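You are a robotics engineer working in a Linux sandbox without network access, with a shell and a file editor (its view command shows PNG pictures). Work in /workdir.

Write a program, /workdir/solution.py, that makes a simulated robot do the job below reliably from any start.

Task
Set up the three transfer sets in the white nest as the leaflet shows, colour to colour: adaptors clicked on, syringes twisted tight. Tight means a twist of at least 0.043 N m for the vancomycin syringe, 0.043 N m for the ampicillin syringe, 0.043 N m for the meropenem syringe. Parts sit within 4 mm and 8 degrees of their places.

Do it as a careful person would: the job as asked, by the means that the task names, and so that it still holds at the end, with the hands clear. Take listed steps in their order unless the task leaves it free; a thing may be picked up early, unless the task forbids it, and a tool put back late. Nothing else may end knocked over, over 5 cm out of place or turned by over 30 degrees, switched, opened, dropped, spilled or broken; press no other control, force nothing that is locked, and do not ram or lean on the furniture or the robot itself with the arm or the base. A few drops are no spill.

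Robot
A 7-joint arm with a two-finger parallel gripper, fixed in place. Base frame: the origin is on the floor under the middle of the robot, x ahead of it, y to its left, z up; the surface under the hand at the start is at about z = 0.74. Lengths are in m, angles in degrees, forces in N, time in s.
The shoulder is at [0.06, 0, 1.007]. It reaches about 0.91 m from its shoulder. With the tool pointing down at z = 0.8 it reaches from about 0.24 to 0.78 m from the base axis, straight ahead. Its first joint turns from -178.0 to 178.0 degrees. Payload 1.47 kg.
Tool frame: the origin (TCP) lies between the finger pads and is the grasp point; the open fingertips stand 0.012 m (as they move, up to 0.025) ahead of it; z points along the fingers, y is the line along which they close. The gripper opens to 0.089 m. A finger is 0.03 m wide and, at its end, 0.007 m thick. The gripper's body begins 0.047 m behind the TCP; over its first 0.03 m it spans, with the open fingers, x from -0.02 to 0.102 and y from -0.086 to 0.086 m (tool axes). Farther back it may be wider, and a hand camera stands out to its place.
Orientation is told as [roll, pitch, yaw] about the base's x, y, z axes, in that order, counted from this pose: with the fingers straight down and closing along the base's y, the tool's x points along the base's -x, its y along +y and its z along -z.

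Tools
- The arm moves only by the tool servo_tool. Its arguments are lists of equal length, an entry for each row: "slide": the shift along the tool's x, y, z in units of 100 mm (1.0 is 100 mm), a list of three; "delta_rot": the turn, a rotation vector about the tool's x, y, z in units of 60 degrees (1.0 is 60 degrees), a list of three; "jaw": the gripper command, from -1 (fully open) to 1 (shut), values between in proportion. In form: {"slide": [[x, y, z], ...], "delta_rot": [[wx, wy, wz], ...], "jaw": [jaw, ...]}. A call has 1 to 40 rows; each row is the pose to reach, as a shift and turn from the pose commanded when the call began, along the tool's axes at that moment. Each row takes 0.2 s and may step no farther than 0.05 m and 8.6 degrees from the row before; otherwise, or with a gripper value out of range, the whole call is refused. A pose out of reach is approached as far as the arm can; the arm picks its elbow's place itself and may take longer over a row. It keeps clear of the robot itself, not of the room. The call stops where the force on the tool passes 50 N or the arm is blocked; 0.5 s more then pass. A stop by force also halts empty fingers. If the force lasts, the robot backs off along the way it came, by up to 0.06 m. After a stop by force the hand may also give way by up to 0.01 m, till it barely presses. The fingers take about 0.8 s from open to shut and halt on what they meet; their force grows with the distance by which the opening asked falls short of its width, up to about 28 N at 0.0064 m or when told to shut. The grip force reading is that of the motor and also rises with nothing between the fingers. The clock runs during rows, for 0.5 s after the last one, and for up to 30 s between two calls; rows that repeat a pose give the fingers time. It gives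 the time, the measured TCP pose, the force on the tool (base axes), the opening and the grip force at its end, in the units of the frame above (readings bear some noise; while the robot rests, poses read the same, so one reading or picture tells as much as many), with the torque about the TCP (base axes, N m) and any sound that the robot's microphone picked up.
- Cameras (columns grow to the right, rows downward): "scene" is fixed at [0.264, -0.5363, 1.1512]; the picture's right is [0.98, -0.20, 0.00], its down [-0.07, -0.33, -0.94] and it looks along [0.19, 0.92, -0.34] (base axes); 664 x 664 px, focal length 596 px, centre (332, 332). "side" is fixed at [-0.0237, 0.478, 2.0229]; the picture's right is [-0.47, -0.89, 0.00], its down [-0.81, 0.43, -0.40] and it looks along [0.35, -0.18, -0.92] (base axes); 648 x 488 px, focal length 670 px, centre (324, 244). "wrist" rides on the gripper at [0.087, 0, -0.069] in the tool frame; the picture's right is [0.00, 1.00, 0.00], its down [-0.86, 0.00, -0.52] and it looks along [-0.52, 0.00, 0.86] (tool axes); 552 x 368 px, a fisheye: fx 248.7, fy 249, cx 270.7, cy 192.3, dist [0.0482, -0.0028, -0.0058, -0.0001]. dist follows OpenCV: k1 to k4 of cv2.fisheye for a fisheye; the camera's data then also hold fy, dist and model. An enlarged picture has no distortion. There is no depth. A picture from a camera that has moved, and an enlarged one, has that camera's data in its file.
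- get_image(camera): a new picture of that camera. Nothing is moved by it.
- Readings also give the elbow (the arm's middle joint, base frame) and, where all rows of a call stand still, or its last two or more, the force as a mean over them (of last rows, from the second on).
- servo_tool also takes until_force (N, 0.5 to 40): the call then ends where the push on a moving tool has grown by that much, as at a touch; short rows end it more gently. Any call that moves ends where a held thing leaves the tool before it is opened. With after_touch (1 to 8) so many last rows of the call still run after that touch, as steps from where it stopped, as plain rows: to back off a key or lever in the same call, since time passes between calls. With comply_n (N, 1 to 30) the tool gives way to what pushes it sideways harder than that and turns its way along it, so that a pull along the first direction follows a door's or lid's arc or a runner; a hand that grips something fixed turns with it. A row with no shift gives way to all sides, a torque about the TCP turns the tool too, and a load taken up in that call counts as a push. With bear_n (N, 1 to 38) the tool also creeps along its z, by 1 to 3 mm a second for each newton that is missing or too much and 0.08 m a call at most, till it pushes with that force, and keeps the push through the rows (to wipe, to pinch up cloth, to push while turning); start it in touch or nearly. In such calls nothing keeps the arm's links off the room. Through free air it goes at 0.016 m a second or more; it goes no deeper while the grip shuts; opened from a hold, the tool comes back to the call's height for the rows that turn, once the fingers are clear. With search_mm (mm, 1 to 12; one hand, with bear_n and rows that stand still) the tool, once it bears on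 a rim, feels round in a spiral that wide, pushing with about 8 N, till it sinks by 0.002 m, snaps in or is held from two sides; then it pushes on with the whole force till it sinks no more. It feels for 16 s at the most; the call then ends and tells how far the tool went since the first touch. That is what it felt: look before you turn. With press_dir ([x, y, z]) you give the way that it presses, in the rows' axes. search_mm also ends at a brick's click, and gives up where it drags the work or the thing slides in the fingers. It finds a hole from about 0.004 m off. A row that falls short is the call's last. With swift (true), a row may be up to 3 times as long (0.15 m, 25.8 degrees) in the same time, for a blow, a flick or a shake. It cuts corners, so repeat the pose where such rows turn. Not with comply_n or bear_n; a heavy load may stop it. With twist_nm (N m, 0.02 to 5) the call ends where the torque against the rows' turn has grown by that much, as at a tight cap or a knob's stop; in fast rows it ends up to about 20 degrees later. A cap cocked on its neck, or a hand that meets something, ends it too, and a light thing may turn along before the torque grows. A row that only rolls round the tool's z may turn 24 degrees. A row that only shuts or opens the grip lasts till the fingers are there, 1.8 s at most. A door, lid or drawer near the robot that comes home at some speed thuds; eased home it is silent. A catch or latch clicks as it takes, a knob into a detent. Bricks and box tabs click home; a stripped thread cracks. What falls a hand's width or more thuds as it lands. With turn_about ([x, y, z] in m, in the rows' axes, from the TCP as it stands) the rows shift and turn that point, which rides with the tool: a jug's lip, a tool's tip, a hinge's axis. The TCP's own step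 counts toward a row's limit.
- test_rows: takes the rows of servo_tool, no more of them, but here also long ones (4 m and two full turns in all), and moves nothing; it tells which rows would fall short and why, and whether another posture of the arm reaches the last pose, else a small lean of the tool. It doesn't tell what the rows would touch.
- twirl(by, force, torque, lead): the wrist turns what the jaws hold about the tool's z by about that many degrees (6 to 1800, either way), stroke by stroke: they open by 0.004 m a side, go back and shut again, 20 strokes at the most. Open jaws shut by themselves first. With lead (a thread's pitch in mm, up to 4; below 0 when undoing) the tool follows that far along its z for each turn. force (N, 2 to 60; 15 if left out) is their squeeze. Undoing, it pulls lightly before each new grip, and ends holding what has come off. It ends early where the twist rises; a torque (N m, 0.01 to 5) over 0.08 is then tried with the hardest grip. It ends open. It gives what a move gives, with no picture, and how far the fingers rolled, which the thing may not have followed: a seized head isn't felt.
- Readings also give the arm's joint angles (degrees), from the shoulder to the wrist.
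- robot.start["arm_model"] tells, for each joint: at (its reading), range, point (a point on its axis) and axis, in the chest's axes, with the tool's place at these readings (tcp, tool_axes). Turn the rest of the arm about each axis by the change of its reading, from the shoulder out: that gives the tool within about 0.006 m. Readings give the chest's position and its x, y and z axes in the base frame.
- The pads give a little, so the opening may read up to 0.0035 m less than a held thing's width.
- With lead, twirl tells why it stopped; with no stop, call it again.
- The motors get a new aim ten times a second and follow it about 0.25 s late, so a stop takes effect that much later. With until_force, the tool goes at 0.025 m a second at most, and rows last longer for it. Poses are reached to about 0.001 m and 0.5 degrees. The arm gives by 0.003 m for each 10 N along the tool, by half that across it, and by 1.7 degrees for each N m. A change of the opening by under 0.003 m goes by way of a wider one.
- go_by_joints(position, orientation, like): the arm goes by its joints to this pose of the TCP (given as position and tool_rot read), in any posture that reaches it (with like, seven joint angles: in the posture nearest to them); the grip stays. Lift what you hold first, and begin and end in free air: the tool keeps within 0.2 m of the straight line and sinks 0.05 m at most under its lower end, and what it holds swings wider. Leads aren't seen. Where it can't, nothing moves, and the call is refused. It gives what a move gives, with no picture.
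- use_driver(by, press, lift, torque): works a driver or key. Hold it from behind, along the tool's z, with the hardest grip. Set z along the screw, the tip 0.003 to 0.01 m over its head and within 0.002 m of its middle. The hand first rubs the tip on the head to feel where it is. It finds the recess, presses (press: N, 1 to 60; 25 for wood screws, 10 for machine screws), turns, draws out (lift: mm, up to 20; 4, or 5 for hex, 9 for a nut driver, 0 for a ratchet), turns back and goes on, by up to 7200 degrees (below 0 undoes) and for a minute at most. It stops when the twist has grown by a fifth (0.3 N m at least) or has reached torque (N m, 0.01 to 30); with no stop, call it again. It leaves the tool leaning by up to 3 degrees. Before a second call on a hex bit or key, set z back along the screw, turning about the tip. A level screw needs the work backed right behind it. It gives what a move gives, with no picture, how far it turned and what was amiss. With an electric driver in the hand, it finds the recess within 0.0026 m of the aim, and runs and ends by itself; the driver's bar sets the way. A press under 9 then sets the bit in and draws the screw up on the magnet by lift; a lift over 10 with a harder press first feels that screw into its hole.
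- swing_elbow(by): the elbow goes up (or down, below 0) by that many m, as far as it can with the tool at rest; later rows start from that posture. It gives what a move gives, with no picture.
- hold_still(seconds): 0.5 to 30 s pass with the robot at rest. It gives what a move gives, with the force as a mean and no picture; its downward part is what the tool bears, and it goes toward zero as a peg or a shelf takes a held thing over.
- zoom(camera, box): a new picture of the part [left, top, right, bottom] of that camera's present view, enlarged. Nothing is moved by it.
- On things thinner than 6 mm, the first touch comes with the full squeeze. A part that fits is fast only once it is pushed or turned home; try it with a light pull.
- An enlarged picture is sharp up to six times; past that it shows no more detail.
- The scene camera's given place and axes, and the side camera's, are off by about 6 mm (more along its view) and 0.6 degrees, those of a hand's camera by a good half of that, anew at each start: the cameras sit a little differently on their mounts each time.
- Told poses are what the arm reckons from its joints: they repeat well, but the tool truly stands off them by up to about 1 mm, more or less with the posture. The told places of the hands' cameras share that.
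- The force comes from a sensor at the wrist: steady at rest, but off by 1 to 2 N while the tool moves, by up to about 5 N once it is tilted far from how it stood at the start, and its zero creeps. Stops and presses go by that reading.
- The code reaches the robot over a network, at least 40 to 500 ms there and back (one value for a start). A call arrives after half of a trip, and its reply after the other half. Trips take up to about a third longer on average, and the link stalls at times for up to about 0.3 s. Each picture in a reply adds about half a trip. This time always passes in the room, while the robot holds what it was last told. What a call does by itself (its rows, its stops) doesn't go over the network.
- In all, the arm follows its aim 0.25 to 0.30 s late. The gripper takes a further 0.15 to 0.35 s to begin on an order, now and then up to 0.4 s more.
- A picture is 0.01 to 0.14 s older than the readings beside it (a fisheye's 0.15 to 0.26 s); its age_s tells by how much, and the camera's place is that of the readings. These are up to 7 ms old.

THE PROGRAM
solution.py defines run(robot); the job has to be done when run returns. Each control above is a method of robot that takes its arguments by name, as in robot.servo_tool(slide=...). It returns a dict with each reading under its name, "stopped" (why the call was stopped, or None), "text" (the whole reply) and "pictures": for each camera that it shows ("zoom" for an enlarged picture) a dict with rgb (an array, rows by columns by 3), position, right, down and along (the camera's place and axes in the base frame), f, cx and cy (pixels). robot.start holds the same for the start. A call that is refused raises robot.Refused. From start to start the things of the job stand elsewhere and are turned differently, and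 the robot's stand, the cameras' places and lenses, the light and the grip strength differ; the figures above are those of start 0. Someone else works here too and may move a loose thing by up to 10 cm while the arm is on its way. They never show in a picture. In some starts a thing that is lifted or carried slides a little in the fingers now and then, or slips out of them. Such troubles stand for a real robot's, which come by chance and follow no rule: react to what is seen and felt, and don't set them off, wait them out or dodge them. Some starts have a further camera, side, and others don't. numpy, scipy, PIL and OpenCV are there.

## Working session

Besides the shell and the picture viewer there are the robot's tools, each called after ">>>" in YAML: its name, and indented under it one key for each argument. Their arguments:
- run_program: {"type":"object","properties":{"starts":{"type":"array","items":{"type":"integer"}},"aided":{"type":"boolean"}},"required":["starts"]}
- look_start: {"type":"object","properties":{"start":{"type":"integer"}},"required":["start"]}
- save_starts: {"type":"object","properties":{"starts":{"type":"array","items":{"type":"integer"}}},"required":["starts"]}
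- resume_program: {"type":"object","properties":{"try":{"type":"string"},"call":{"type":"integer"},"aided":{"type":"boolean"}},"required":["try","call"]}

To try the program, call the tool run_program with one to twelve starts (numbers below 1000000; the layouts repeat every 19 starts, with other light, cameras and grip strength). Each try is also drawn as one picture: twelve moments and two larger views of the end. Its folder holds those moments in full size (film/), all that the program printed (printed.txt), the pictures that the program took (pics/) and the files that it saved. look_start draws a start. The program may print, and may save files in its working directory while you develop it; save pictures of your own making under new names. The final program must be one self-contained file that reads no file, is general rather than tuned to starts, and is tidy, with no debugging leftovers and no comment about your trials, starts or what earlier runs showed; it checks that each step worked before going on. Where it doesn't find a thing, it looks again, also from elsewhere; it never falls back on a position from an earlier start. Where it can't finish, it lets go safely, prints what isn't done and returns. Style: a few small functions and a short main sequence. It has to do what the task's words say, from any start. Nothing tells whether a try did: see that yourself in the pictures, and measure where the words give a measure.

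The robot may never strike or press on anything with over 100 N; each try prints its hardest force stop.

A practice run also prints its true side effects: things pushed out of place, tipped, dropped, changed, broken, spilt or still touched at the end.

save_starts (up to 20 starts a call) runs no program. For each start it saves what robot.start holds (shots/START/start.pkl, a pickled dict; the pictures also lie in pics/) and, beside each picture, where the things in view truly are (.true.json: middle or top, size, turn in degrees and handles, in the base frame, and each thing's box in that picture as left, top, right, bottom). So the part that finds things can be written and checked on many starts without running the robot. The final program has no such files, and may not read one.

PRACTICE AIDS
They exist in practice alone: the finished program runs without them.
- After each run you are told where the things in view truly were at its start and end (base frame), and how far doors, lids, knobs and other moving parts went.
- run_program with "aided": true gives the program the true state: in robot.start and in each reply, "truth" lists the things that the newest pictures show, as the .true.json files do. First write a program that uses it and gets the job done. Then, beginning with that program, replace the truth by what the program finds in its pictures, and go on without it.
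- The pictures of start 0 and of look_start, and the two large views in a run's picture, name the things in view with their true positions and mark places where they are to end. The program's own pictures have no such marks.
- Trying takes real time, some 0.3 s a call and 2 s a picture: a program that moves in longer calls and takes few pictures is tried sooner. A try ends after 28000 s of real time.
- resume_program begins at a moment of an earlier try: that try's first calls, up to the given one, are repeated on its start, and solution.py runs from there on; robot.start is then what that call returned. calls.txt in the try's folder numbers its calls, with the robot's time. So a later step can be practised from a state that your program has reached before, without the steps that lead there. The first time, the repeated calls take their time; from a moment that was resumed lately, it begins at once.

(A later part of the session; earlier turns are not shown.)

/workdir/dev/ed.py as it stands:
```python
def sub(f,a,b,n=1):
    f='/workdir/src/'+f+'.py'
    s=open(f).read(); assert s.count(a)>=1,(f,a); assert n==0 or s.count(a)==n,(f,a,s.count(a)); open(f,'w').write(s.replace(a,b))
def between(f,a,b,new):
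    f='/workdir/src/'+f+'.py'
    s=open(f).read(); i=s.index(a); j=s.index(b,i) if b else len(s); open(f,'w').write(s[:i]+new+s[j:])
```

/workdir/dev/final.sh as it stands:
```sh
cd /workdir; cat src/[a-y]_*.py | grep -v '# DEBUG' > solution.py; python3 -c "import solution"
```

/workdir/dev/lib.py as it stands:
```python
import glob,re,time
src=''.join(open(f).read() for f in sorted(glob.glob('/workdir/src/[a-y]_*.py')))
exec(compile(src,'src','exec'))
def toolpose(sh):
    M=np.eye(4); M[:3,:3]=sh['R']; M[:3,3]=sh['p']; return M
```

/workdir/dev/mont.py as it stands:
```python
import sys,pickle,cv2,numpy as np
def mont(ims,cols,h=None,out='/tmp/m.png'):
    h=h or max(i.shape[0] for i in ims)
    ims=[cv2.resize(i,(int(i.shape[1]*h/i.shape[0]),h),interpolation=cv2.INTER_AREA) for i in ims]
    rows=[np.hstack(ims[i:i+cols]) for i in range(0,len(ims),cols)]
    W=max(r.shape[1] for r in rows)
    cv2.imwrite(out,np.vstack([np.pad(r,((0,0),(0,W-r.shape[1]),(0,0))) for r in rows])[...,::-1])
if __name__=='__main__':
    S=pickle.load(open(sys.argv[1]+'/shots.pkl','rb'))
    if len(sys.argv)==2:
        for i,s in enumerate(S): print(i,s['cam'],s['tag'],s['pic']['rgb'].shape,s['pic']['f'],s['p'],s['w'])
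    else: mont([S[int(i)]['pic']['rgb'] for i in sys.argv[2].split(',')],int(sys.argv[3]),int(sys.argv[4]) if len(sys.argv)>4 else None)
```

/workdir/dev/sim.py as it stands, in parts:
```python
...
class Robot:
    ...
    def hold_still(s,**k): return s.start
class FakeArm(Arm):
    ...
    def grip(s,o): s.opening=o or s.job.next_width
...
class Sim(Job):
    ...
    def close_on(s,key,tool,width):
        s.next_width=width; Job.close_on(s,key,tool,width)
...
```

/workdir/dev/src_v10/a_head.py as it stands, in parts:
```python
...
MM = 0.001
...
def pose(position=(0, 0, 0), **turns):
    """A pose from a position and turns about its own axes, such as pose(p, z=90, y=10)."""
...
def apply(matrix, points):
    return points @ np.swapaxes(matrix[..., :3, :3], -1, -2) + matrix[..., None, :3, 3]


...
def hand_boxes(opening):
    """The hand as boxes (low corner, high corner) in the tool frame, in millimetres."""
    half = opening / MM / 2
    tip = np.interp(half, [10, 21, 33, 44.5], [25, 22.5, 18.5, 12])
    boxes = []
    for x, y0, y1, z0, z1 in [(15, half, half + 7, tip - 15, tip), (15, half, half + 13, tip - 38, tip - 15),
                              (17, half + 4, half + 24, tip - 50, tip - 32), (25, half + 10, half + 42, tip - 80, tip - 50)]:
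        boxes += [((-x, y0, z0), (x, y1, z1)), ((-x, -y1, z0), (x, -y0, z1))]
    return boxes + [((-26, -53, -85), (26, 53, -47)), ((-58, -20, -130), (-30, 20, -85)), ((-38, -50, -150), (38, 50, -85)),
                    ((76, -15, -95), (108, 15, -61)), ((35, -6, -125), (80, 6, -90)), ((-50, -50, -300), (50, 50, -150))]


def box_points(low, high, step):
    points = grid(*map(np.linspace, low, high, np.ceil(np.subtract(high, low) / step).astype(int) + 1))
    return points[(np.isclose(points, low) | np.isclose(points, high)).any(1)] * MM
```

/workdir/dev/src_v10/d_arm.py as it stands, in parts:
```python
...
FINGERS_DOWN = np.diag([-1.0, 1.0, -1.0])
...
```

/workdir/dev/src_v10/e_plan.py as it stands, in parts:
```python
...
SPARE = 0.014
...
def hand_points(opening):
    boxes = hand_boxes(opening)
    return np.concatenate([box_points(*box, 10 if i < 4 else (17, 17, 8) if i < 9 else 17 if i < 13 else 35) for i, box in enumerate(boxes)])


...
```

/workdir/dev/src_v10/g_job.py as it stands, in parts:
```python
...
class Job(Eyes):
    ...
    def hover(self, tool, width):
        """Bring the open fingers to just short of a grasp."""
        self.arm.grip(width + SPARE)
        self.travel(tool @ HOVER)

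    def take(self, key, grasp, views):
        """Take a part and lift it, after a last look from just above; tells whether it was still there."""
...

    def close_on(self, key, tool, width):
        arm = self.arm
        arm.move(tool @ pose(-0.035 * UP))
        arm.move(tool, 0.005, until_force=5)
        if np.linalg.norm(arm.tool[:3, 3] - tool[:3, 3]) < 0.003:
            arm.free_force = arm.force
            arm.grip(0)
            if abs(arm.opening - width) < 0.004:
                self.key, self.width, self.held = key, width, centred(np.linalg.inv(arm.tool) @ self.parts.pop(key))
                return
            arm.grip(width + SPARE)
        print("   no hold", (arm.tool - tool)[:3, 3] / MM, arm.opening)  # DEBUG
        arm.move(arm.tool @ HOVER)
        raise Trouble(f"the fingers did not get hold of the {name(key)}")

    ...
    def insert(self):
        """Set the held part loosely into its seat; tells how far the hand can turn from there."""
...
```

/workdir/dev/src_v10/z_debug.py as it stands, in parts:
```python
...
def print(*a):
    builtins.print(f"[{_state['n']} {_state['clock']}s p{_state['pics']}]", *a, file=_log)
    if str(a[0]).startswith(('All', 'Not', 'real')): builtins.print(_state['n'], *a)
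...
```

View /tmp/m.png

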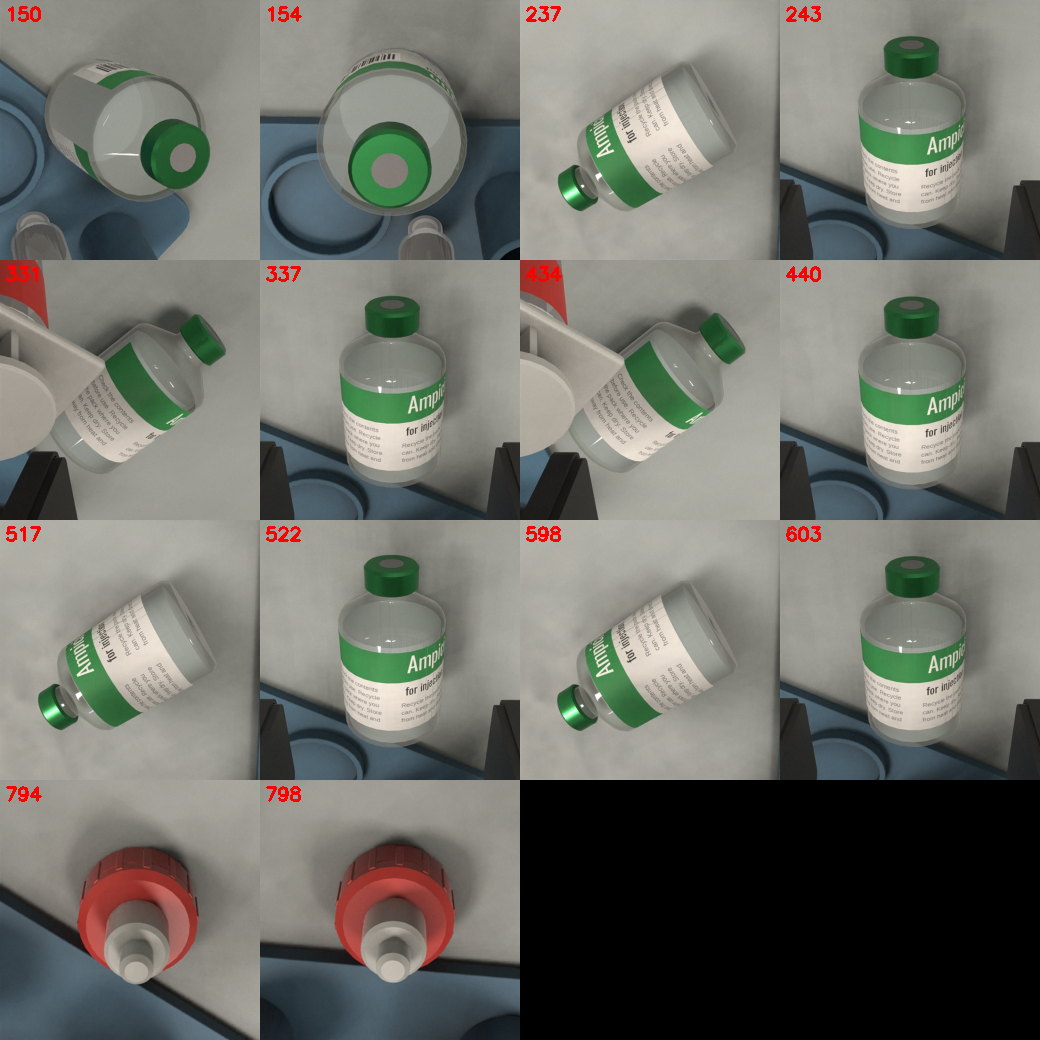

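```bash
cd /workdir; sed -n 203,215p runs/038_start124/calls.txt | tr '\n' ';'; echo; sed -n 294,303p runs/038_start124/calls.txt | tr '\n' ';'; echo; sed -n 550,559p runs/038_start124/calls.txt | tr '\n' ';'; echo; sed -n 610,665p runs/038_start124/calls.txt | awk '{printf "%s:%s ",$1,substr($4,1,4)}'; cp solution.py /tmp/final_v10.py; cat > solution.py <<'E'
import cv2
def run(robot):
    s=robot.start
    print(s['text'][:900])
    r=robot.hold_still(seconds=0.5); print(r['force'],r['moment'],r['position'],r['tool_rot'])
    robot.get_image(camera='wrist')
    robot.get_image(camera='scene')
E
```

```text
203 343.8 s go_by_joints;204 345.1 s hold_still;205 345.4 s zoom;206 348.6 s servo_tool;207 351.2 s go_by_joints;208 354.7 s go_by_joints;209 356.0 s hold_still;210 356.4 s zoom;211 358.1 s servo_tool;212 360.0 s servo_tool;213 361.9 s servo_tool;214 363.2 s hold_still;215 363.5 s get_image;
294 506.1 s servo_tool;295 507.9 s go_by_joints;296 509.9 s go_by_joints;297 511.2 s hold_still;298 511.5 s zoom;299 513.2 s servo_tool;300 515.0 s servo_tool;301 516.8 s servo_tool;302 518.1 s hold_still;303 518.5 s get_image;
550 973.6 s servo_tool;551 975.5 s go_by_joints;552 979.0 s go_by_joints;553 980.3 s hold_still;554 980.5 s zoom;555 982.2 s servo_tool;556 984.0 s servo_tool;557 986.0 s servo_tool;558 987.3 s hold_still;559 987.6 s get_image;
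610:go_b 611:hold 612:zoom 613:go_b 614:hold 615:zoom 616:go_b 617:hold 618:zoom 619:go_b 620:hold 621:zoom 622:go_b 623:go_b 624:hold 625:zoom 626:go_b 627:go_b 628:hold 629:zoom 630:go_b 631:hold 632:zoom 633:go_b 634:go_b 635:hold 636:zoom 637:serv 638:go_b 639:hold 640:zoom 641:serv 642:serv 643:serv 644:hold 645:serv 646:hold 647:go_b 648:go_b 649:hold 650:zoom 651:serv 652:serv 653:serv 654:serv 655:serv 656:go_b 657:hold 658:zoom 659:go_b 660:hold 661:zoom 662:serv 663:go_b 664:go_b 665:hold 
```

>>> resume_program:
  try: "runs/038_start124"
  call: 212
  aided: true

```text
start 124: the program ran to its end; ended at 362 s after 3 calls; force stops 0; side effects: dock syringe2 is still touched; picture: runs/039_start124/film.png
truly, at the start (base frame, m): vial nest middle [0.565, 0.086, 0.755], turned -104.0 degrees; open vancomycin vial middle [0.444, 0.116, 0.776], turned 109.0 degrees; open ampicillin vial middle [0.549, 0.498, 0.78], turned 106.0 degrees; open meropenem vial middle [0.383, 0.367, 0.776], turned -89.0 degrees; blue vial adaptor middle [0.435, 0.366, 0.764], turned 168.0 degrees; vancomycin syringe middle [0.561, 0.436, 0.803], turned -4.0 degrees; green vial adaptor middle [0.408, 0.463, 0.762], turned -9.0 degrees; ampicillin syringe middle [0.406, 0.31, 0.797], turned -66.0 degrees; red vial adaptor middle [0.638, 0.41, 0.758], turned -51.0 degrees; meropenem syringe middle [0.433, 0.517, 0.797], turned 37.0 degrees; transfer set board middle [0.52, 0.375, 0.763], turned -90.0 degrees; transfer batch leaflet middle [0.763, 0.116, 0.873], turned -89.0 degrees
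truly, at the end (base frame, m): vial nest middle [0.565, 0.086, 0.755], turned -104.0 degrees; open vancomycin vial middle [0.588, 0.157, 0.787], turned 111.0 degrees; open ampicillin vial middle [0.519, 0.542, 0.761], turned 28.0 degrees; open meropenem vial middle [0.553, 0.011, 0.787], turned -47.0 degrees; blue vial adaptor middle [0.435, 0.366, 0.764], turned 168.0 degrees; vancomycin syringe middle [0.561, 0.436, 0.803], turned -4.0 degrees; green vial adaptor middle [0.408, 0.463, 0.762], turned -9.0 degrees; ampicillin syringe middle [0.406, 0.31, 0.797], turned -66.0 degrees; red vial adaptor middle [0.638, 0.41, 0.758], turned -51.0 degrees; meropenem syringe middle [0.433, 0.517, 0.797], turned 37.0 degrees; transfer set board middle [0.52, 0.375, 0.763], turned -90.0 degrees; teal t-shirt middle [0.943, 0.578, 0.784], its own corners (two of the hem, then the upper outer ends) [[1.037, 0.586, 0.743], [0.932, 0.559, 0.742], [1.023, 0.707, 0.752], [1.012, 0.518, 0.741]], the middle of its top edge [0.832, 0.61, 0.745], 12% lying open
clock: 360.0
position: [0.5172, 0.5489, 0.7954]
tool_rot: [-0.1, 0.2, -61.7]
force: [0.1, 0.3, -0.8]
moment: [-0.03, 0.0, -0.01]
gripper_width: 0.0561
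grasp_force: 0.1
joint angles: [48.8, 65.9, 3.5, 42.9, -3.2, 71.3, -67.1]
elbow: [0.248, 0.219, 1.079]
joints allow a turn about the tool's z of: [250.0, -110.0]
chest position: [0.0, 0.0002, 1.007]
chest axes: [[1.0, 0.0, 0.0], [0.0, 1.0, 0.0], [0.0, 0.0, 1.0]]
stopped in row 6: the force on the tool changed by as much as was asked; the commanded pose now lies on the row's line, as far along as the tool got
[0.3, 0.3, -0.3] [-0.05, 0.04, -0.01] [0.517, 0.5491, 0.7958] [0.2, 0.2, -61.7]
```

View /workdir/runs/039_start124/film.png

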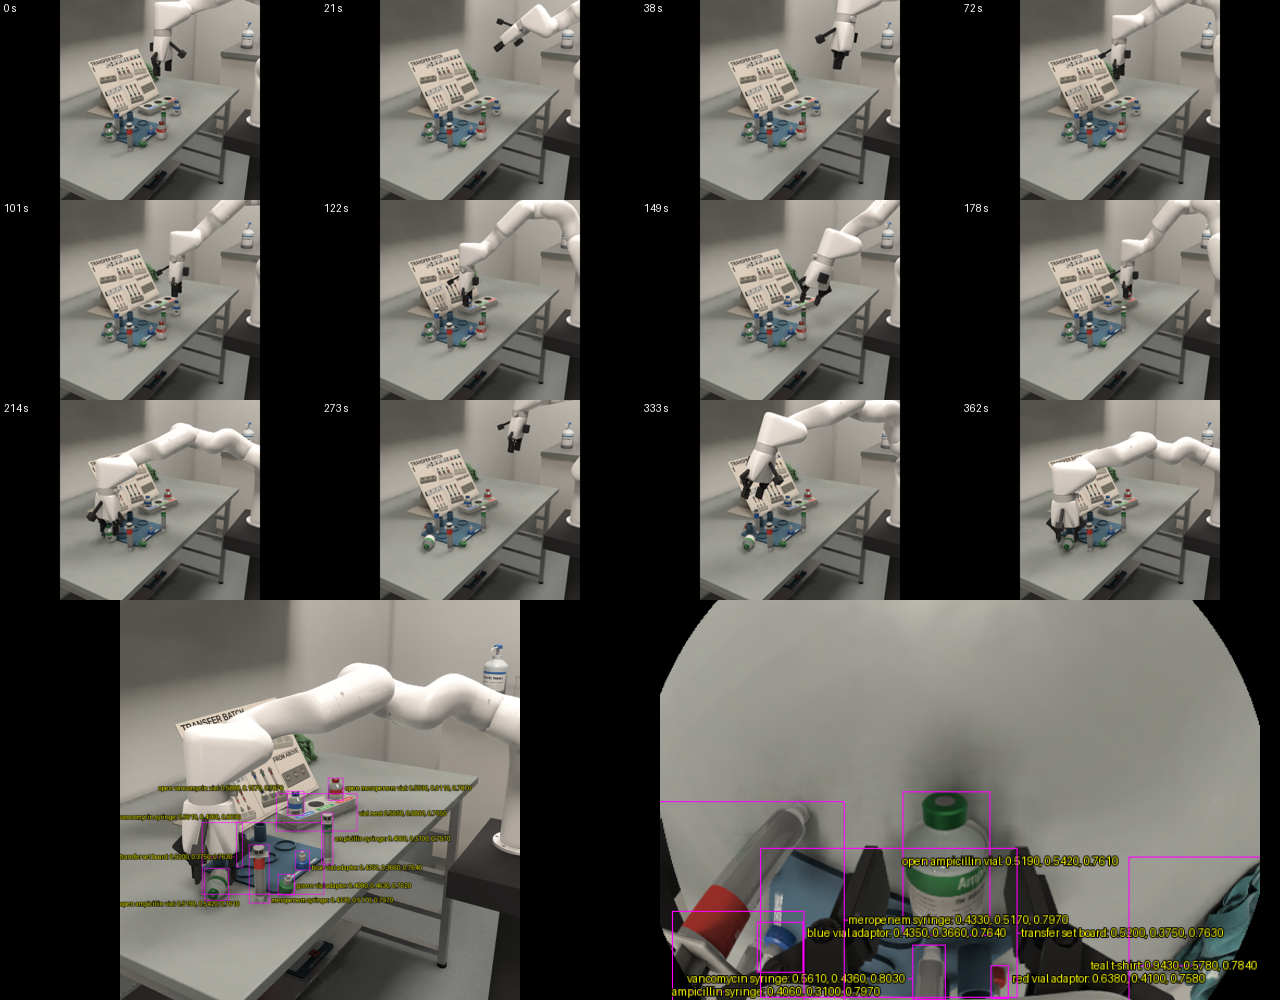

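```bash
cd /workdir; ls runs/039_start124/pics | tail; cat > /tmp/t.py <<'E'
import sys; sys.path.insert(0,'/workdir/dev')
from lib import *
np.set_printoptions(precision=1,suppress=True)
T=pose([0.5172,0.5489,0.7954]); T[:3,:3]=Rotation.from_euler('xyz',[-0.1,0.2,-61.7],degrees=True).as_matrix()@FINGERS_DOWN
for z in (0.797,0.854):
    print(z,apply(np.linalg.inv(T),np.array([[0.433,0.517,z]]))/MM)
E
python3 /tmp/t.py
```

```text
248_wrist.json
248_wrist.png
249_scene.json
249_scene.png
0.797 [[ 11.8 -89.3  -1.4]]
0.854 [[ 12.  -89.4 -58.4]]
```

```bash
cd /workdir/dev; export OMP_NUM_THREADS=1 OPENBLAS_NUM_THREADS=1; python3 - <<'E'
from ed import *
sub('a_head','''    """The hand as boxes (low corner, high corner) in the tool frame, in millimetres."""''',
 '''    """The hand as boxes (low corner, high corner) in the tool frame, in millimetres.

    The room behind the knuckles counts as hand, since they sweep through it on the way in.
    """''')
sub('a_head','''    return boxes + [((-26, -53, -85), (26, 53, -47)), ((-58, -20, -130), (-30, 20, -85)), ((-38, -50, -150), (38, 50, -85)),
                    ((76, -15, -95), (108, 15, -61)), ((35, -6, -125), (80, 6, -90)), ((-50, -50, -300), (50, 50, -150))]''',
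'''    return boxes + [((-26, -53, -85), (26, 53, -47)), ((-25, -half - 42, tip - 110), (25, half + 42, tip - 86)),
                    ((-58, -20, -130), (-30, 20, -85)), ((-38, -50, -150), (38, 50, -85)),
                    ((76, -15, -95), (108, 15, -61)), ((35, -6, -125), (80, 6, -90)), ((-50, -50, -300), (50, 50, -150))]''')
sub('e_plan','''    boxes = hand_boxes(opening)
    return np.concatenate([box_points(*box, 10 if i < 4 else (17, 17, 8) if i < 9 else 17 if i < 13 else 35) for i, box in enumerate(boxes)])''',
'''    steps = [10] * 4 + [(17, 17, 8)] * 6 + [17] * 4 + [35]
    return np.concatenate([box_points(*box, step) for box, step in zip(hand_boxes(opening), steps)])''')
sub('g_job','''    def close_on(self, key, tool, width):
        arm = self.arm
''','''    def close_on(self, key, tool, width):
        """Feel the way in to a grasp and shut the fingers; a grasp that is blocked won't be chosen again."""
        arm = self.arm
''')
sub('g_job','''            arm.grip(width + SPARE)
        print("   no hold"''','''            arm.grip(width + SPARE)
        else:
            arm.missed.append(tool)
        print("   no hold"''')
E
python3 -c "
from lib import *
print(len(hand_boxes(0.056)),len(hand_points(0.056)))"; cp /tmp/s1.txt /tmp/s1_old.txt; timeout 570 python3 sim.py $(seq 0 15) 2>&1 | cut -c1-150 > /tmp/s1.txt; f(){ sed 's/ ~[0-9]*//g; s/ !reach//g' $1 | cut -d' ' -f1,2,5- ; }; f /tmp/s1.txt
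```

```text
15 940
0 ok v2:0 v1:0 v0:0 a0:0 a1:0 a2:10 s2:0 s0:20 s1:30
1 ok v0:0 v1:0 v2:0 a0:0 a1:10 a2:0 s0:10 s1:10 s2:0
2 ok v2:0 v0:0 v1:15 a0:0 a2:0 a1:0 s2:0 s1:0 s0:10
3 ok v1:15 v2:30 v0:60 a1:0 a2:0 a0:0 s0:0 s2:0 s1:0
4 ok v2:0 v0:0 v1:0 a1:0 a0:0 a2:0 s0:0 s2:0 s1:0
5 ok v2:0 v0:0 v1:0 a0:0 a2:0 a1:0 s0:0 s1:0 s2:0
6 ok v1:0 v2:15 v0:0 a1:0 a0:0 a2:10 s2:0 s0:0 s1:0
7 ok v2:0 v0:0 v1:0 a2:0 a1:0 a0:0 s0:0 s2:0 s1:0
8 ok v1:0 v2:0 v0:75 park v0:60 a0:0 a1:0 a2:0 s0:0 s2:0 s1:10
9 ok v0:15 v1:0 v2:0 a0:10 a2:0 a1:0 s0:10 s2:0 s1:0
10 ok v0:0 v2:15 v1:15 a0:0 a1:0 a2:10 s1:0 s0:0 s2:0
11 ok v0:0 v1:0 v2:0 a2:0 a1:0 a0:0 s1:0 s2:0 s0:0
12 ok v0:0 v1:0 v2:45 a2:0 a0:0 a1:20 s0:0 s1:0 s2:0
13 ok v2:0 v0:0 v1:0 a2:0 a0:0 a1:10 s1:0 s0:0 s2:45
14 ok v0:15 v2:0 v1:15 a0:10 a1:0 a2:0 s0:10 s2:0 s1:0
15 ok v2:0 v0:0 v1:15 a1:0 a2:20 a0:0 s1:90 s2:0 s0:60
```

```bash
cd /workdir/dev; export OMP_NUM_THREADS=1 OPENBLAS_NUM_THREADS=1; python3 sim.py 16 17 18 2>&1 | sed 's/ ~[0-9]*//g; s/ !reach//g' | cut -d' ' -f1,2,5- ; cd /workdir; cp -r src dev/src_v11; sh dev/final.sh; md5sum solution.py; sed -n 130,138p runs/038_start124/calls.txt | tr '\n' ';'
```

```text
16 ok v2:0 v1:0 v0:0 a1:0 a2:0 a0:0 s1:0 s2:0 s0:0
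17 ok v0:0 v1:0 v2:75 park v2:45 a0:0 a1:0 a2:0 s1:0 s0:0 s2:0
18 ok v0:0 v2:0 v1:0 a0:0 a1:0 a2:10 s2:0 s0:0 s1:110 park s1:70
0c986e0fe69fa94492a0269722506df6  solution.py
130 210.2 s zoom;131 211.9 s servo_tool;132 214.3 s servo_tool;133 216.5 s servo_tool;134 217.8 s hold_still;135 220.1 s servo_tool;136 221.4 s hold_still;137 221.7 s get_image;138 225.0 s go_by_joints;
```

>>> resume_program:
  try: "runs/038_start124"
  call: 136
  aided: false

```text
start 124: the program crashed; ended at 222 s after 0 calls; force stops 0; side effects: none; picture: runs/040_start124/film.png
truly, at the start (base frame, m): vial nest middle [0.565, 0.086, 0.755], turned -104.0 degrees; open vancomycin vial middle [0.444, 0.116, 0.776], turned 109.0 degrees; open ampicillin vial middle [0.549, 0.498, 0.78], turned 106.0 degrees; open meropenem vial middle [0.383, 0.367, 0.776], turned -89.0 degrees; blue vial adaptor middle [0.435, 0.366, 0.764], turned 168.0 degrees; vancomycin syringe middle [0.561, 0.436, 0.803], turned -4.0 degrees; green vial adaptor middle [0.408, 0.463, 0.762], turned -9.0 degrees; ampicillin syringe middle [0.406, 0.31, 0.797], turned -66.0 degrees; red vial adaptor middle [0.638, 0.41, 0.758], turned -51.0 degrees; meropenem syringe middle [0.433, 0.517, 0.797], turned 37.0 degrees; transfer set board middle [0.52, 0.375, 0.763], turned -90.0 degrees; transfer batch leaflet middle [0.763, 0.116, 0.873], turned -89.0 degrees
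truly, at the end (base frame, m): vial nest middle [0.565, 0.086, 0.755], turned -104.0 degrees; open vancomycin vial middle [0.588, 0.157, 0.787], turned 111.0 degrees; open ampicillin vial middle [0.519, 0.542, 0.761], turned 28.0 degrees; open meropenem vial middle [0.553, 0.011, 0.787], turned -47.0 degrees; blue vial adaptor middle [0.435, 0.366, 0.764], turned 168.0 degrees; vancomycin syringe middle [0.561, 0.436, 0.803], turned -4.0 degrees; green vial adaptor middle [0.408, 0.463, 0.762], turned -9.0 degrees; ampicillin syringe middle [0.406, 0.31, 0.797], turned -66.0 degrees; red vial adaptor middle [0.638, 0.41, 0.758], turned -51.0 degrees; meropenem syringe middle [0.433, 0.517, 0.797], turned 37.0 degrees; transfer set board middle [0.52, 0.375, 0.763], turned -90.0 degrees; teal t-shirt middle [0.943, 0.578, 0.784], its own corners (two of the hem, then the upper outer ends) [[1.037, 0.586, 0.743], [0.932, 0.559, 0.742], [1.023, 0.707, 0.752], [1.012, 0.518, 0.741]], the middle of its top edge [0.832, 0.61, 0.745], 12% lying open; transfer batch leaflet middle [0.763, 0.116, 0.873], turned -89.0 degrees
Traceback (most recent call last):
  File "solution.py", line 1583, in run
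    job = Job(robot)
  File "solution.py", line 1275, in __init__
    super().__init__(robot)
    ~~~~~~~~~~~~~~~~^^^^^^^
  File "solution.py", line 1117, in __init__
    super().__init__(Arm(robot))
                     ~~~^^^^^^^
  File "solution.py", line 706, in __init__
    self.lens = apply(np.linalg.inv(self.tool), np.array([robot.start["pictures"]["wrist"]["position"]]))
                                                          ~~~~~~~~~~~~~~~~~~~~~~~^^^^^^^^^
KeyError: 'wrist'
```

```bash
cd /workdir; sed -n 137,143p runs/038_start124/calls.txt | tr '\n' ';'
```

```text
137 221.7 s get_image;138 225.0 s go_by_joints;139 226.3 s hold_still;140 226.6 s get_image;141 228.3 s go_by_joints;142 229.6 s hold_still;143 229.9 s get_image;
```

>>> resume_program:
  try: "runs/038_start124"
  call: 140
  aided: false

```text
start 124: the program ran to its end; ended at 2199 s after 1121 calls; force stops 0; side effects: dock adaptor0 on the floor; picture: runs/041_start124/film.png
truly, at the start (base frame, m): vial nest middle [0.565, 0.086, 0.755], turned -104.0 degrees; open vancomycin vial middle [0.444, 0.116, 0.776], turned 109.0 degrees; open ampicillin vial middle [0.549, 0.498, 0.78], turned 106.0 degrees; open meropenem vial middle [0.383, 0.367, 0.776], turned -89.0 degrees; blue vial adaptor middle [0.435, 0.366, 0.764], turned 168.0 degrees; vancomycin syringe middle [0.561, 0.436, 0.803], turned -4.0 degrees; green vial adaptor middle [0.408, 0.463, 0.762], turned -9.0 degrees; ampicillin syringe middle [0.406, 0.31, 0.797], turned -66.0 degrees; red vial adaptor middle [0.638, 0.41, 0.758], turned -51.0 degrees; meropenem syringe middle [0.433, 0.517, 0.797], turned 37.0 degrees; transfer set board middle [0.52, 0.375, 0.763], turned -90.0 degrees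; transfer batch leaflet middle [0.763, 0.116, 0.873], turned -89.0 degrees
truly, at the end (base frame, m): vial nest middle [0.565, 0.086, 0.755], turned -104.0 degrees; open vancomycin vial middle [0.588, 0.157, 0.787], turned 111.0 degrees; open ampicillin vial middle [0.571, 0.084, 0.787], turned 150.0 degrees; open meropenem vial middle [0.553, 0.011, 0.787], turned -47.0 degrees; blue vial adaptor middle [-0.558, 0.065, 0.011], turned -108.0 degrees; vancomycin syringe middle [0.561, 0.436, 0.803], turned -4.0 degrees; green vial adaptor middle [0.571, 0.084, 0.832], turned 158.0 degrees; ampicillin syringe middle [0.406, 0.31, 0.797], turned -66.0 degrees; red vial adaptor middle [0.553, 0.011, 0.832], turned -51.0 degrees; meropenem syringe middle [0.433, 0.517, 0.797], turned 37.0 degrees; transfer batch leaflet middle [0.763, 0.116, 0.873], turned -89.0 degrees; transfer set board middle [0.52, 0.375, 0.763], turned -90.0 degrees
Looking again: the arm did not arrive (the held thing left the tool; the commanded pose is now the measured one).
Looking again: the blue adaptor is not where it was thought to be.
Looking again: the blue adaptor is not where it was thought to be.
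Looking again: the blue adaptor is not where it was thought to be.
Looking again: the blue adaptor is not where it was thought to be.
Looking again: the blue adaptor is not where it was thought to be.
Looking again: the blue adaptor is not where it was thought to be.
Looking again: the blue adaptor is not where it was thought to be.
Looking again: the blue adaptor is not where it was thought to be.
Looking again: the blue adaptor is not where it was thought to be.
Looking again: the blue adaptor is not where it was thought to be.
Looking again: the blue adaptor was not found.
Not done: blue adaptor, blue syringe, green syringe, red syringe
```

```bash
cd /workdir; R=runs/041_start124; grep -n get_image $R/calls.txt | awk -F'[: ]' 'NR==1||$2-p>12{printf "%s(%ss) ",$2,$3}{p=$2}'; echo; n=$(grep -n get_image $R/calls.txt | awk -F'[: ]' '$2>200&&$2-p>12{print $2; exit}{p=$2}'); sed -n $((n-14)),$((n))p $R/calls.txt | tr '\n' ';'; echo; ls $R/pics | grep scene.png | tr '\n' ' '; cp solution.py /tmp/final_v11.py; cat > solution.py <<'E'
def run(robot):
    print(robot.start['text'][:900])
    robot.get_image(camera='scene')
E
grep -l "left the tool" runs/03[0-5]*/printed.txt | wc -l; grep -h "Looking again" runs/03[0-8]*/printed.txt | sed 's/\(blue\|green\|red\) //' | sort | uniq -c | sort -rn | head
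```

```text
4(4.7s) 137(221.7s) 264(445.9s) 514(898.8s) 589(1033.0s) 674(1177.0s) 743(1293.8s) 812(1417.9s) 887(1554.2s) 975(1711.0s) 1044(1832.9s) 1113(1951.5s) 1188(2077.8s) 
250 421.7 s zoom;251 424.2 s servo_tool;252 427.3 s go_by_joints;253 428.5 s go_by_joints;254 429.8 s hold_still;255 430.1 s zoom;256 431.8 s servo_tool;257 434.3 s servo_tool;258 436.5 s servo_tool;259 437.8 s hold_still;260 439.4 s servo_tool;261 440.7 s hold_still;262 444.3 s go_by_joints;263 445.6 s hold_still;264 445.9 s get_image;
1033_scene.png 1103_scene.png 1173_scene.png 1249_scene.png 171_scene.png 302_scene.png 564_scene.png 641_scene.png 728_scene.png 798_scene.png 868_scene.png 944_scene.png 0
      6 Looking again: the fingers did not get hold of the adaptor.
      5 Looking again: the fingers did not get hold of the vial.
      4 Looking again: the vial is not where it was thought to be.
      2 Looking again: the vial slipped out.
      1 Looking again: the vial can't be seated as it is held.
```

>>> resume_program:
  try: "runs/041_start124"
  call: 262
  aided: false

```text
start 124: the program ran to its end; ended at 446 s after 1 calls; force stops 0; side effects: dock vial1 is still touched; picture: runs/042_start124/film.png
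truly, at the start (base frame, m): vial nest middle [0.565, 0.086, 0.755], turned -104.0 degrees; open vancomycin vial middle [0.444, 0.116, 0.776], turned 109.0 degrees; open ampicillin vial middle [0.549, 0.498, 0.78], turned 106.0 degrees; open meropenem vial middle [0.383, 0.367, 0.776], turned -89.0 degrees; blue vial adaptor middle [0.435, 0.366, 0.764], turned 168.0 degrees; vancomycin syringe middle [0.561, 0.436, 0.803], turned -4.0 degrees; green vial adaptor middle [0.408, 0.463, 0.762], turned -9.0 degrees; ampicillin syringe middle [0.406, 0.31, 0.797], turned -66.0 degrees; red vial adaptor middle [0.638, 0.41, 0.758], turned -51.0 degrees; meropenem syringe middle [0.433, 0.517, 0.797], turned 37.0 degrees; transfer set board middle [0.52, 0.375, 0.763], turned -90.0 degrees; transfer batch leaflet middle [0.763, 0.116, 0.873], turned -89.0 degrees
truly, at the end (base frame, m): vial nest middle [0.565, 0.086, 0.755], turned -104.0 degrees; open vancomycin vial middle [0.588, 0.157, 0.787], turned 111.0 degrees; open ampicillin vial middle [0.571, 0.084, 0.948], turned -150.0 degrees; open meropenem vial middle [0.553, 0.011, 0.787], turned -47.0 degrees; blue vial adaptor middle [0.435, 0.366, 0.764], turned 168.0 degrees; vancomycin syringe middle [0.561, 0.436, 0.803], turned -4.0 degrees; green vial adaptor middle [0.408, 0.463, 0.762], turned -9.0 degrees; ampicillin syringe middle [0.406, 0.31, 0.797], turned -66.0 degrees; red vial adaptor middle [0.638, 0.41, 0.758], turned -51.0 degrees; meropenem syringe middle [0.433, 0.517, 0.797], turned 37.0 degrees; transfer batch leaflet middle [0.763, 0.116, 0.873], turned -89.0 degrees; transfer set board middle [0.52, 0.375, 0.763], turned -90.0 degrees
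clock: 445.7
position: [0.5741, 0.0897, 0.9657]
tool_rot: [0.0, -30.1, -118.7]
force: [0.3, 0.5, -1.3]
moment: [-0.06, 0.05, -0.01]
gripper_width: 0.0416
grasp_force: 27.9
joint angles: [18.9, 28.7, 0.5, 79.0, -19.9, 95.4, -39.6]
elbow: [0.237, 0.061, 1.239]
chest position: [0.0, 0.0002, 1.007]
chest axes: [[1.0, 0.0, 0.0], [0.0, 1.0, 0.0], [0.0, 0.0, 1.0]]
```

```bash
cd /workdir; cp /tmp/final_v11.py solution.py; cat src/z_debug.py | head -62; cat dev/ev.sh; ls runs/035_start*/ | head -12
```

```text
# ---- development wrapper (not part of the final program)
import builtins, pickle, time, traceback
_log = open('log.txt', 'w', buffering=1)
_state = {'truth': {}, 'n': 0, 'clock': 0, 'job': None, 'pics': 0}
np.set_printoptions(precision=4, suppress=True, linewidth=200)
def print(*a):
    builtins.print(f"[{_state['n']} {_state['clock']}s p{_state['pics']}]", *a, file=_log)
    if str(a[0]).startswith(('All', 'Not', 'real')): builtins.print(_state['n'], *a)
class _Proxy:
    def __init__(s, r): s._r = r; s.start = r.start; s.Refused = r.Refused
    def __getattr__(s, n):
        def call(**k):
            try: rep = getattr(s._r, n)(**k)
            except s.Refused as e:
                print('     REFUSED', n, e, {a: np.round(b, 3) for a, b in k.items() if a in ('position', 'orientation', 'like')}, 'from', _state['job'].arm.joints, _state['job'].arm.tool[:3, 3]); raise
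            if 'out of reach' in rep['text'] or 'search_mm' in k: print('     TEXT', ' | '.join(l for l in rep['text'].split('\n') if not l.startswith(('clock', 'position', 'tool_rot', 'force', 'mom', 'gr', 'elbow', 'chest', 'joints allow')))[:500])
            _state['n'] += 1; _state['clock'] = rep.get('clock', _state['clock'])
            for t in rep.get('truth') or []: _state['truth'][t['name']] = dict(t, n=_state['n'])
            if (rep.get('stopped') and not (k.get('until_force') == 3 and 'as much as' in rep['stopped'])) or rep.get('heard') or 'out of reach' in rep['text']: print('     *', n, str(rep.get('stopped'))[:110], rep.get('heard'), rep.get('force'), 'REACH' * ('out of reach' in rep['text']))
            if n in ('get_image', 'zoom'):
                pic = dict(list(rep['pictures'].values())[0]); pic['rgb'] = cv2.imencode('.png', pic['rgb'])[1]; j = _state['job']
                stack = [f.name for f in traceback.extract_stack()]
                with open('shots.pk', 'ab') as f: pickle.dump(dict(pic=pic, tool=j.arm.tool, w=j.arm.opening, truth=rep.get('truth'), n=_state['n'], stack=stack[-6:-1], white=j.white, mount=j.mount.copy(), parts=dict(j.parts), fixtures=dict(j.fixtures), key=j.key, held=j.held, cur=_state.get('cur')), f)
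                _state['pics'] += 1
            return rep
        return call
def _true(key):
    n = {'vial': 'open %s vial', 'syringe': '%s syringe'}.get(key[0]); n = n % ('vancomycin', 'ampicillin', 'meropenem')[key[1]] if n else COLOURS[key[1]] + ' vial adaptor'
    return _state['truth'].get(n)
def _err(key, W):
    t = _true(key)
    if t is None or W is None: return ''
    d = (W[:3, 3] + W[:3, 2] * PROFILE[key[0]][-1][0] / 2000 - t['centre']) * 1000
    return f"{key[0][0]}{key[1]} err {d.round(1)} lean {lean(W):.1f}/{t['tilt']}" + (f" yaw {(bearing(W[:3, 0]) - t['yaw'] + 90) % 180 - 90:.0f}" if key[0] == 'syringe' else '') + (f" (old {t['n']})" if t['n'] < _state['n'] - 25 else '')
def _nest(s):
    t = _state['truth'].get('vial nest'); w = s.fixtures['nest']
    return '' if t is None else f"nest err {((w[:2, 3] - t['centre'][:2]) * 1000).round(1)} yaw {(bearing(w[:3, 0]) - t['yaw'] + 90) % 180 - 90:.1f} at {np.round(t['centre'][:2], 4)}"
def _wrap(name, after):
    f = getattr(Job, name)
    def g(self, *a, **k):
        if name == 'view_of': _state['cur'] = a
        r = f(self, *a, **k); after(self, *a); return r
    setattr(Job, name, g)
_wrap('view_of', lambda s, *a: None)
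_wrap('survey', lambda s, *a: print('  SURVEY mount', s.mount, 'nest', s.fixtures['nest'][:2, 3], round(bearing(s.fixtures['nest'][:3, 0]), 2), _state['truth'].get('vial nest', {}).get('centre'), _state['truth'].get('vial nest', {}).get('yaw'), '\n   ' + '\n   '.join(_err(k, w) for k, w in s.parts.items())))
_wrap('inspect', lambda s, k: print('  INSPECT', _err(k, s.parts[k])))
_wrap('take', lambda s, k, *a: print('  TAKEN', _err(k, s.arm.tool @ s.held), 'w', s.arm.opening, 'held', s.held[:3, 3], round(lean(s.held), 1)) if s.key else print('  NOT TAKEN', k))
_wrap('park', lambda s, *a: print('  PARKED'))
_wrap('measure_nest', lambda s, *a: print('  NEST', _nest(s)))
_wrap('move_nest', lambda s, *a: print('   moved', _nest(s)))
_wrap('check_hold', lambda s: print('  HOLD', _err(s.key, s.arm.tool @ s.held), 'q', s.arm.joints))
_init = Job.__init__
def _i(self, r): _state['job'] = self; _init(self, r)
Job.__init__ = _i
_run = run
def run(robot):
    t0 = time.time()
    try: _run(_Proxy(robot))
    finally: print(f'real {time.time() - t0:.0f} cpu {time.process_time():.0f}')
# notable events of runs
for r in "$@"; do echo == $r; sh /workdir/dev/lg.sh $r | grep -E 'Looking|REFUSED|TEXT|thud|crash|search gap|caught|no hold|NOT TAKEN|PARKED|moved nest|left the|backing .* 0\.[0-5]|hover 0\.[0-4]|hover -|in hand 0\.[0-3]|touch gap (-0.00[2-9]|-0.0[1-9]|0.00[2-9]|0.0[1-9])|grasp .* (inf|[1-9][0-9]\.)|click None|stopped in' | awk '!(/moved nest/ && $1<60)' | cut -c1-${W:-150}; done
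runs/035_start55/:
calls.txt
film
film.png
log.txt
pics
printed.txt
shots.pk
solution.py

runs/035_start71/:
calls.txt
```

```bash
cd /workdir; python3 - <<'E'
import sys,cv2
sys.path.insert(0,'/workdir/dev')
from mont import mont
ims=[cv2.imread(f'/workdir/runs/041_start124/pics/{n}_scene.png')[...,::-1] for n in (171,302)]
h,w=ims[0].shape[:2]
mont([i[int(.35*h):int(.85*h),int(.05*w):int(.8*w)] for i in ims],2,340)
E
```

```text
(no output)
```

View /tmp/m.png

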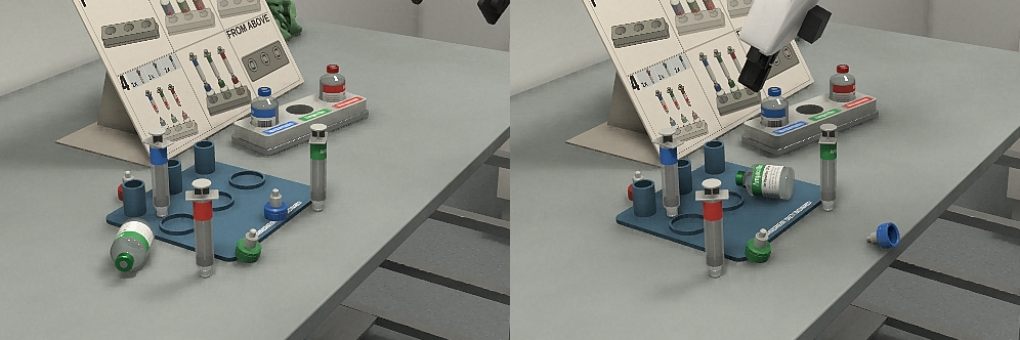

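```bash
cd /workdir; sh dev/final.sh; md5sum solution.py /tmp/final_v11.py
```

```text
0c986e0fe69fa94492a0269722506df6  solution.py
0c986e0fe69fa94492a0269722506df6  /tmp/final_v11.py
```

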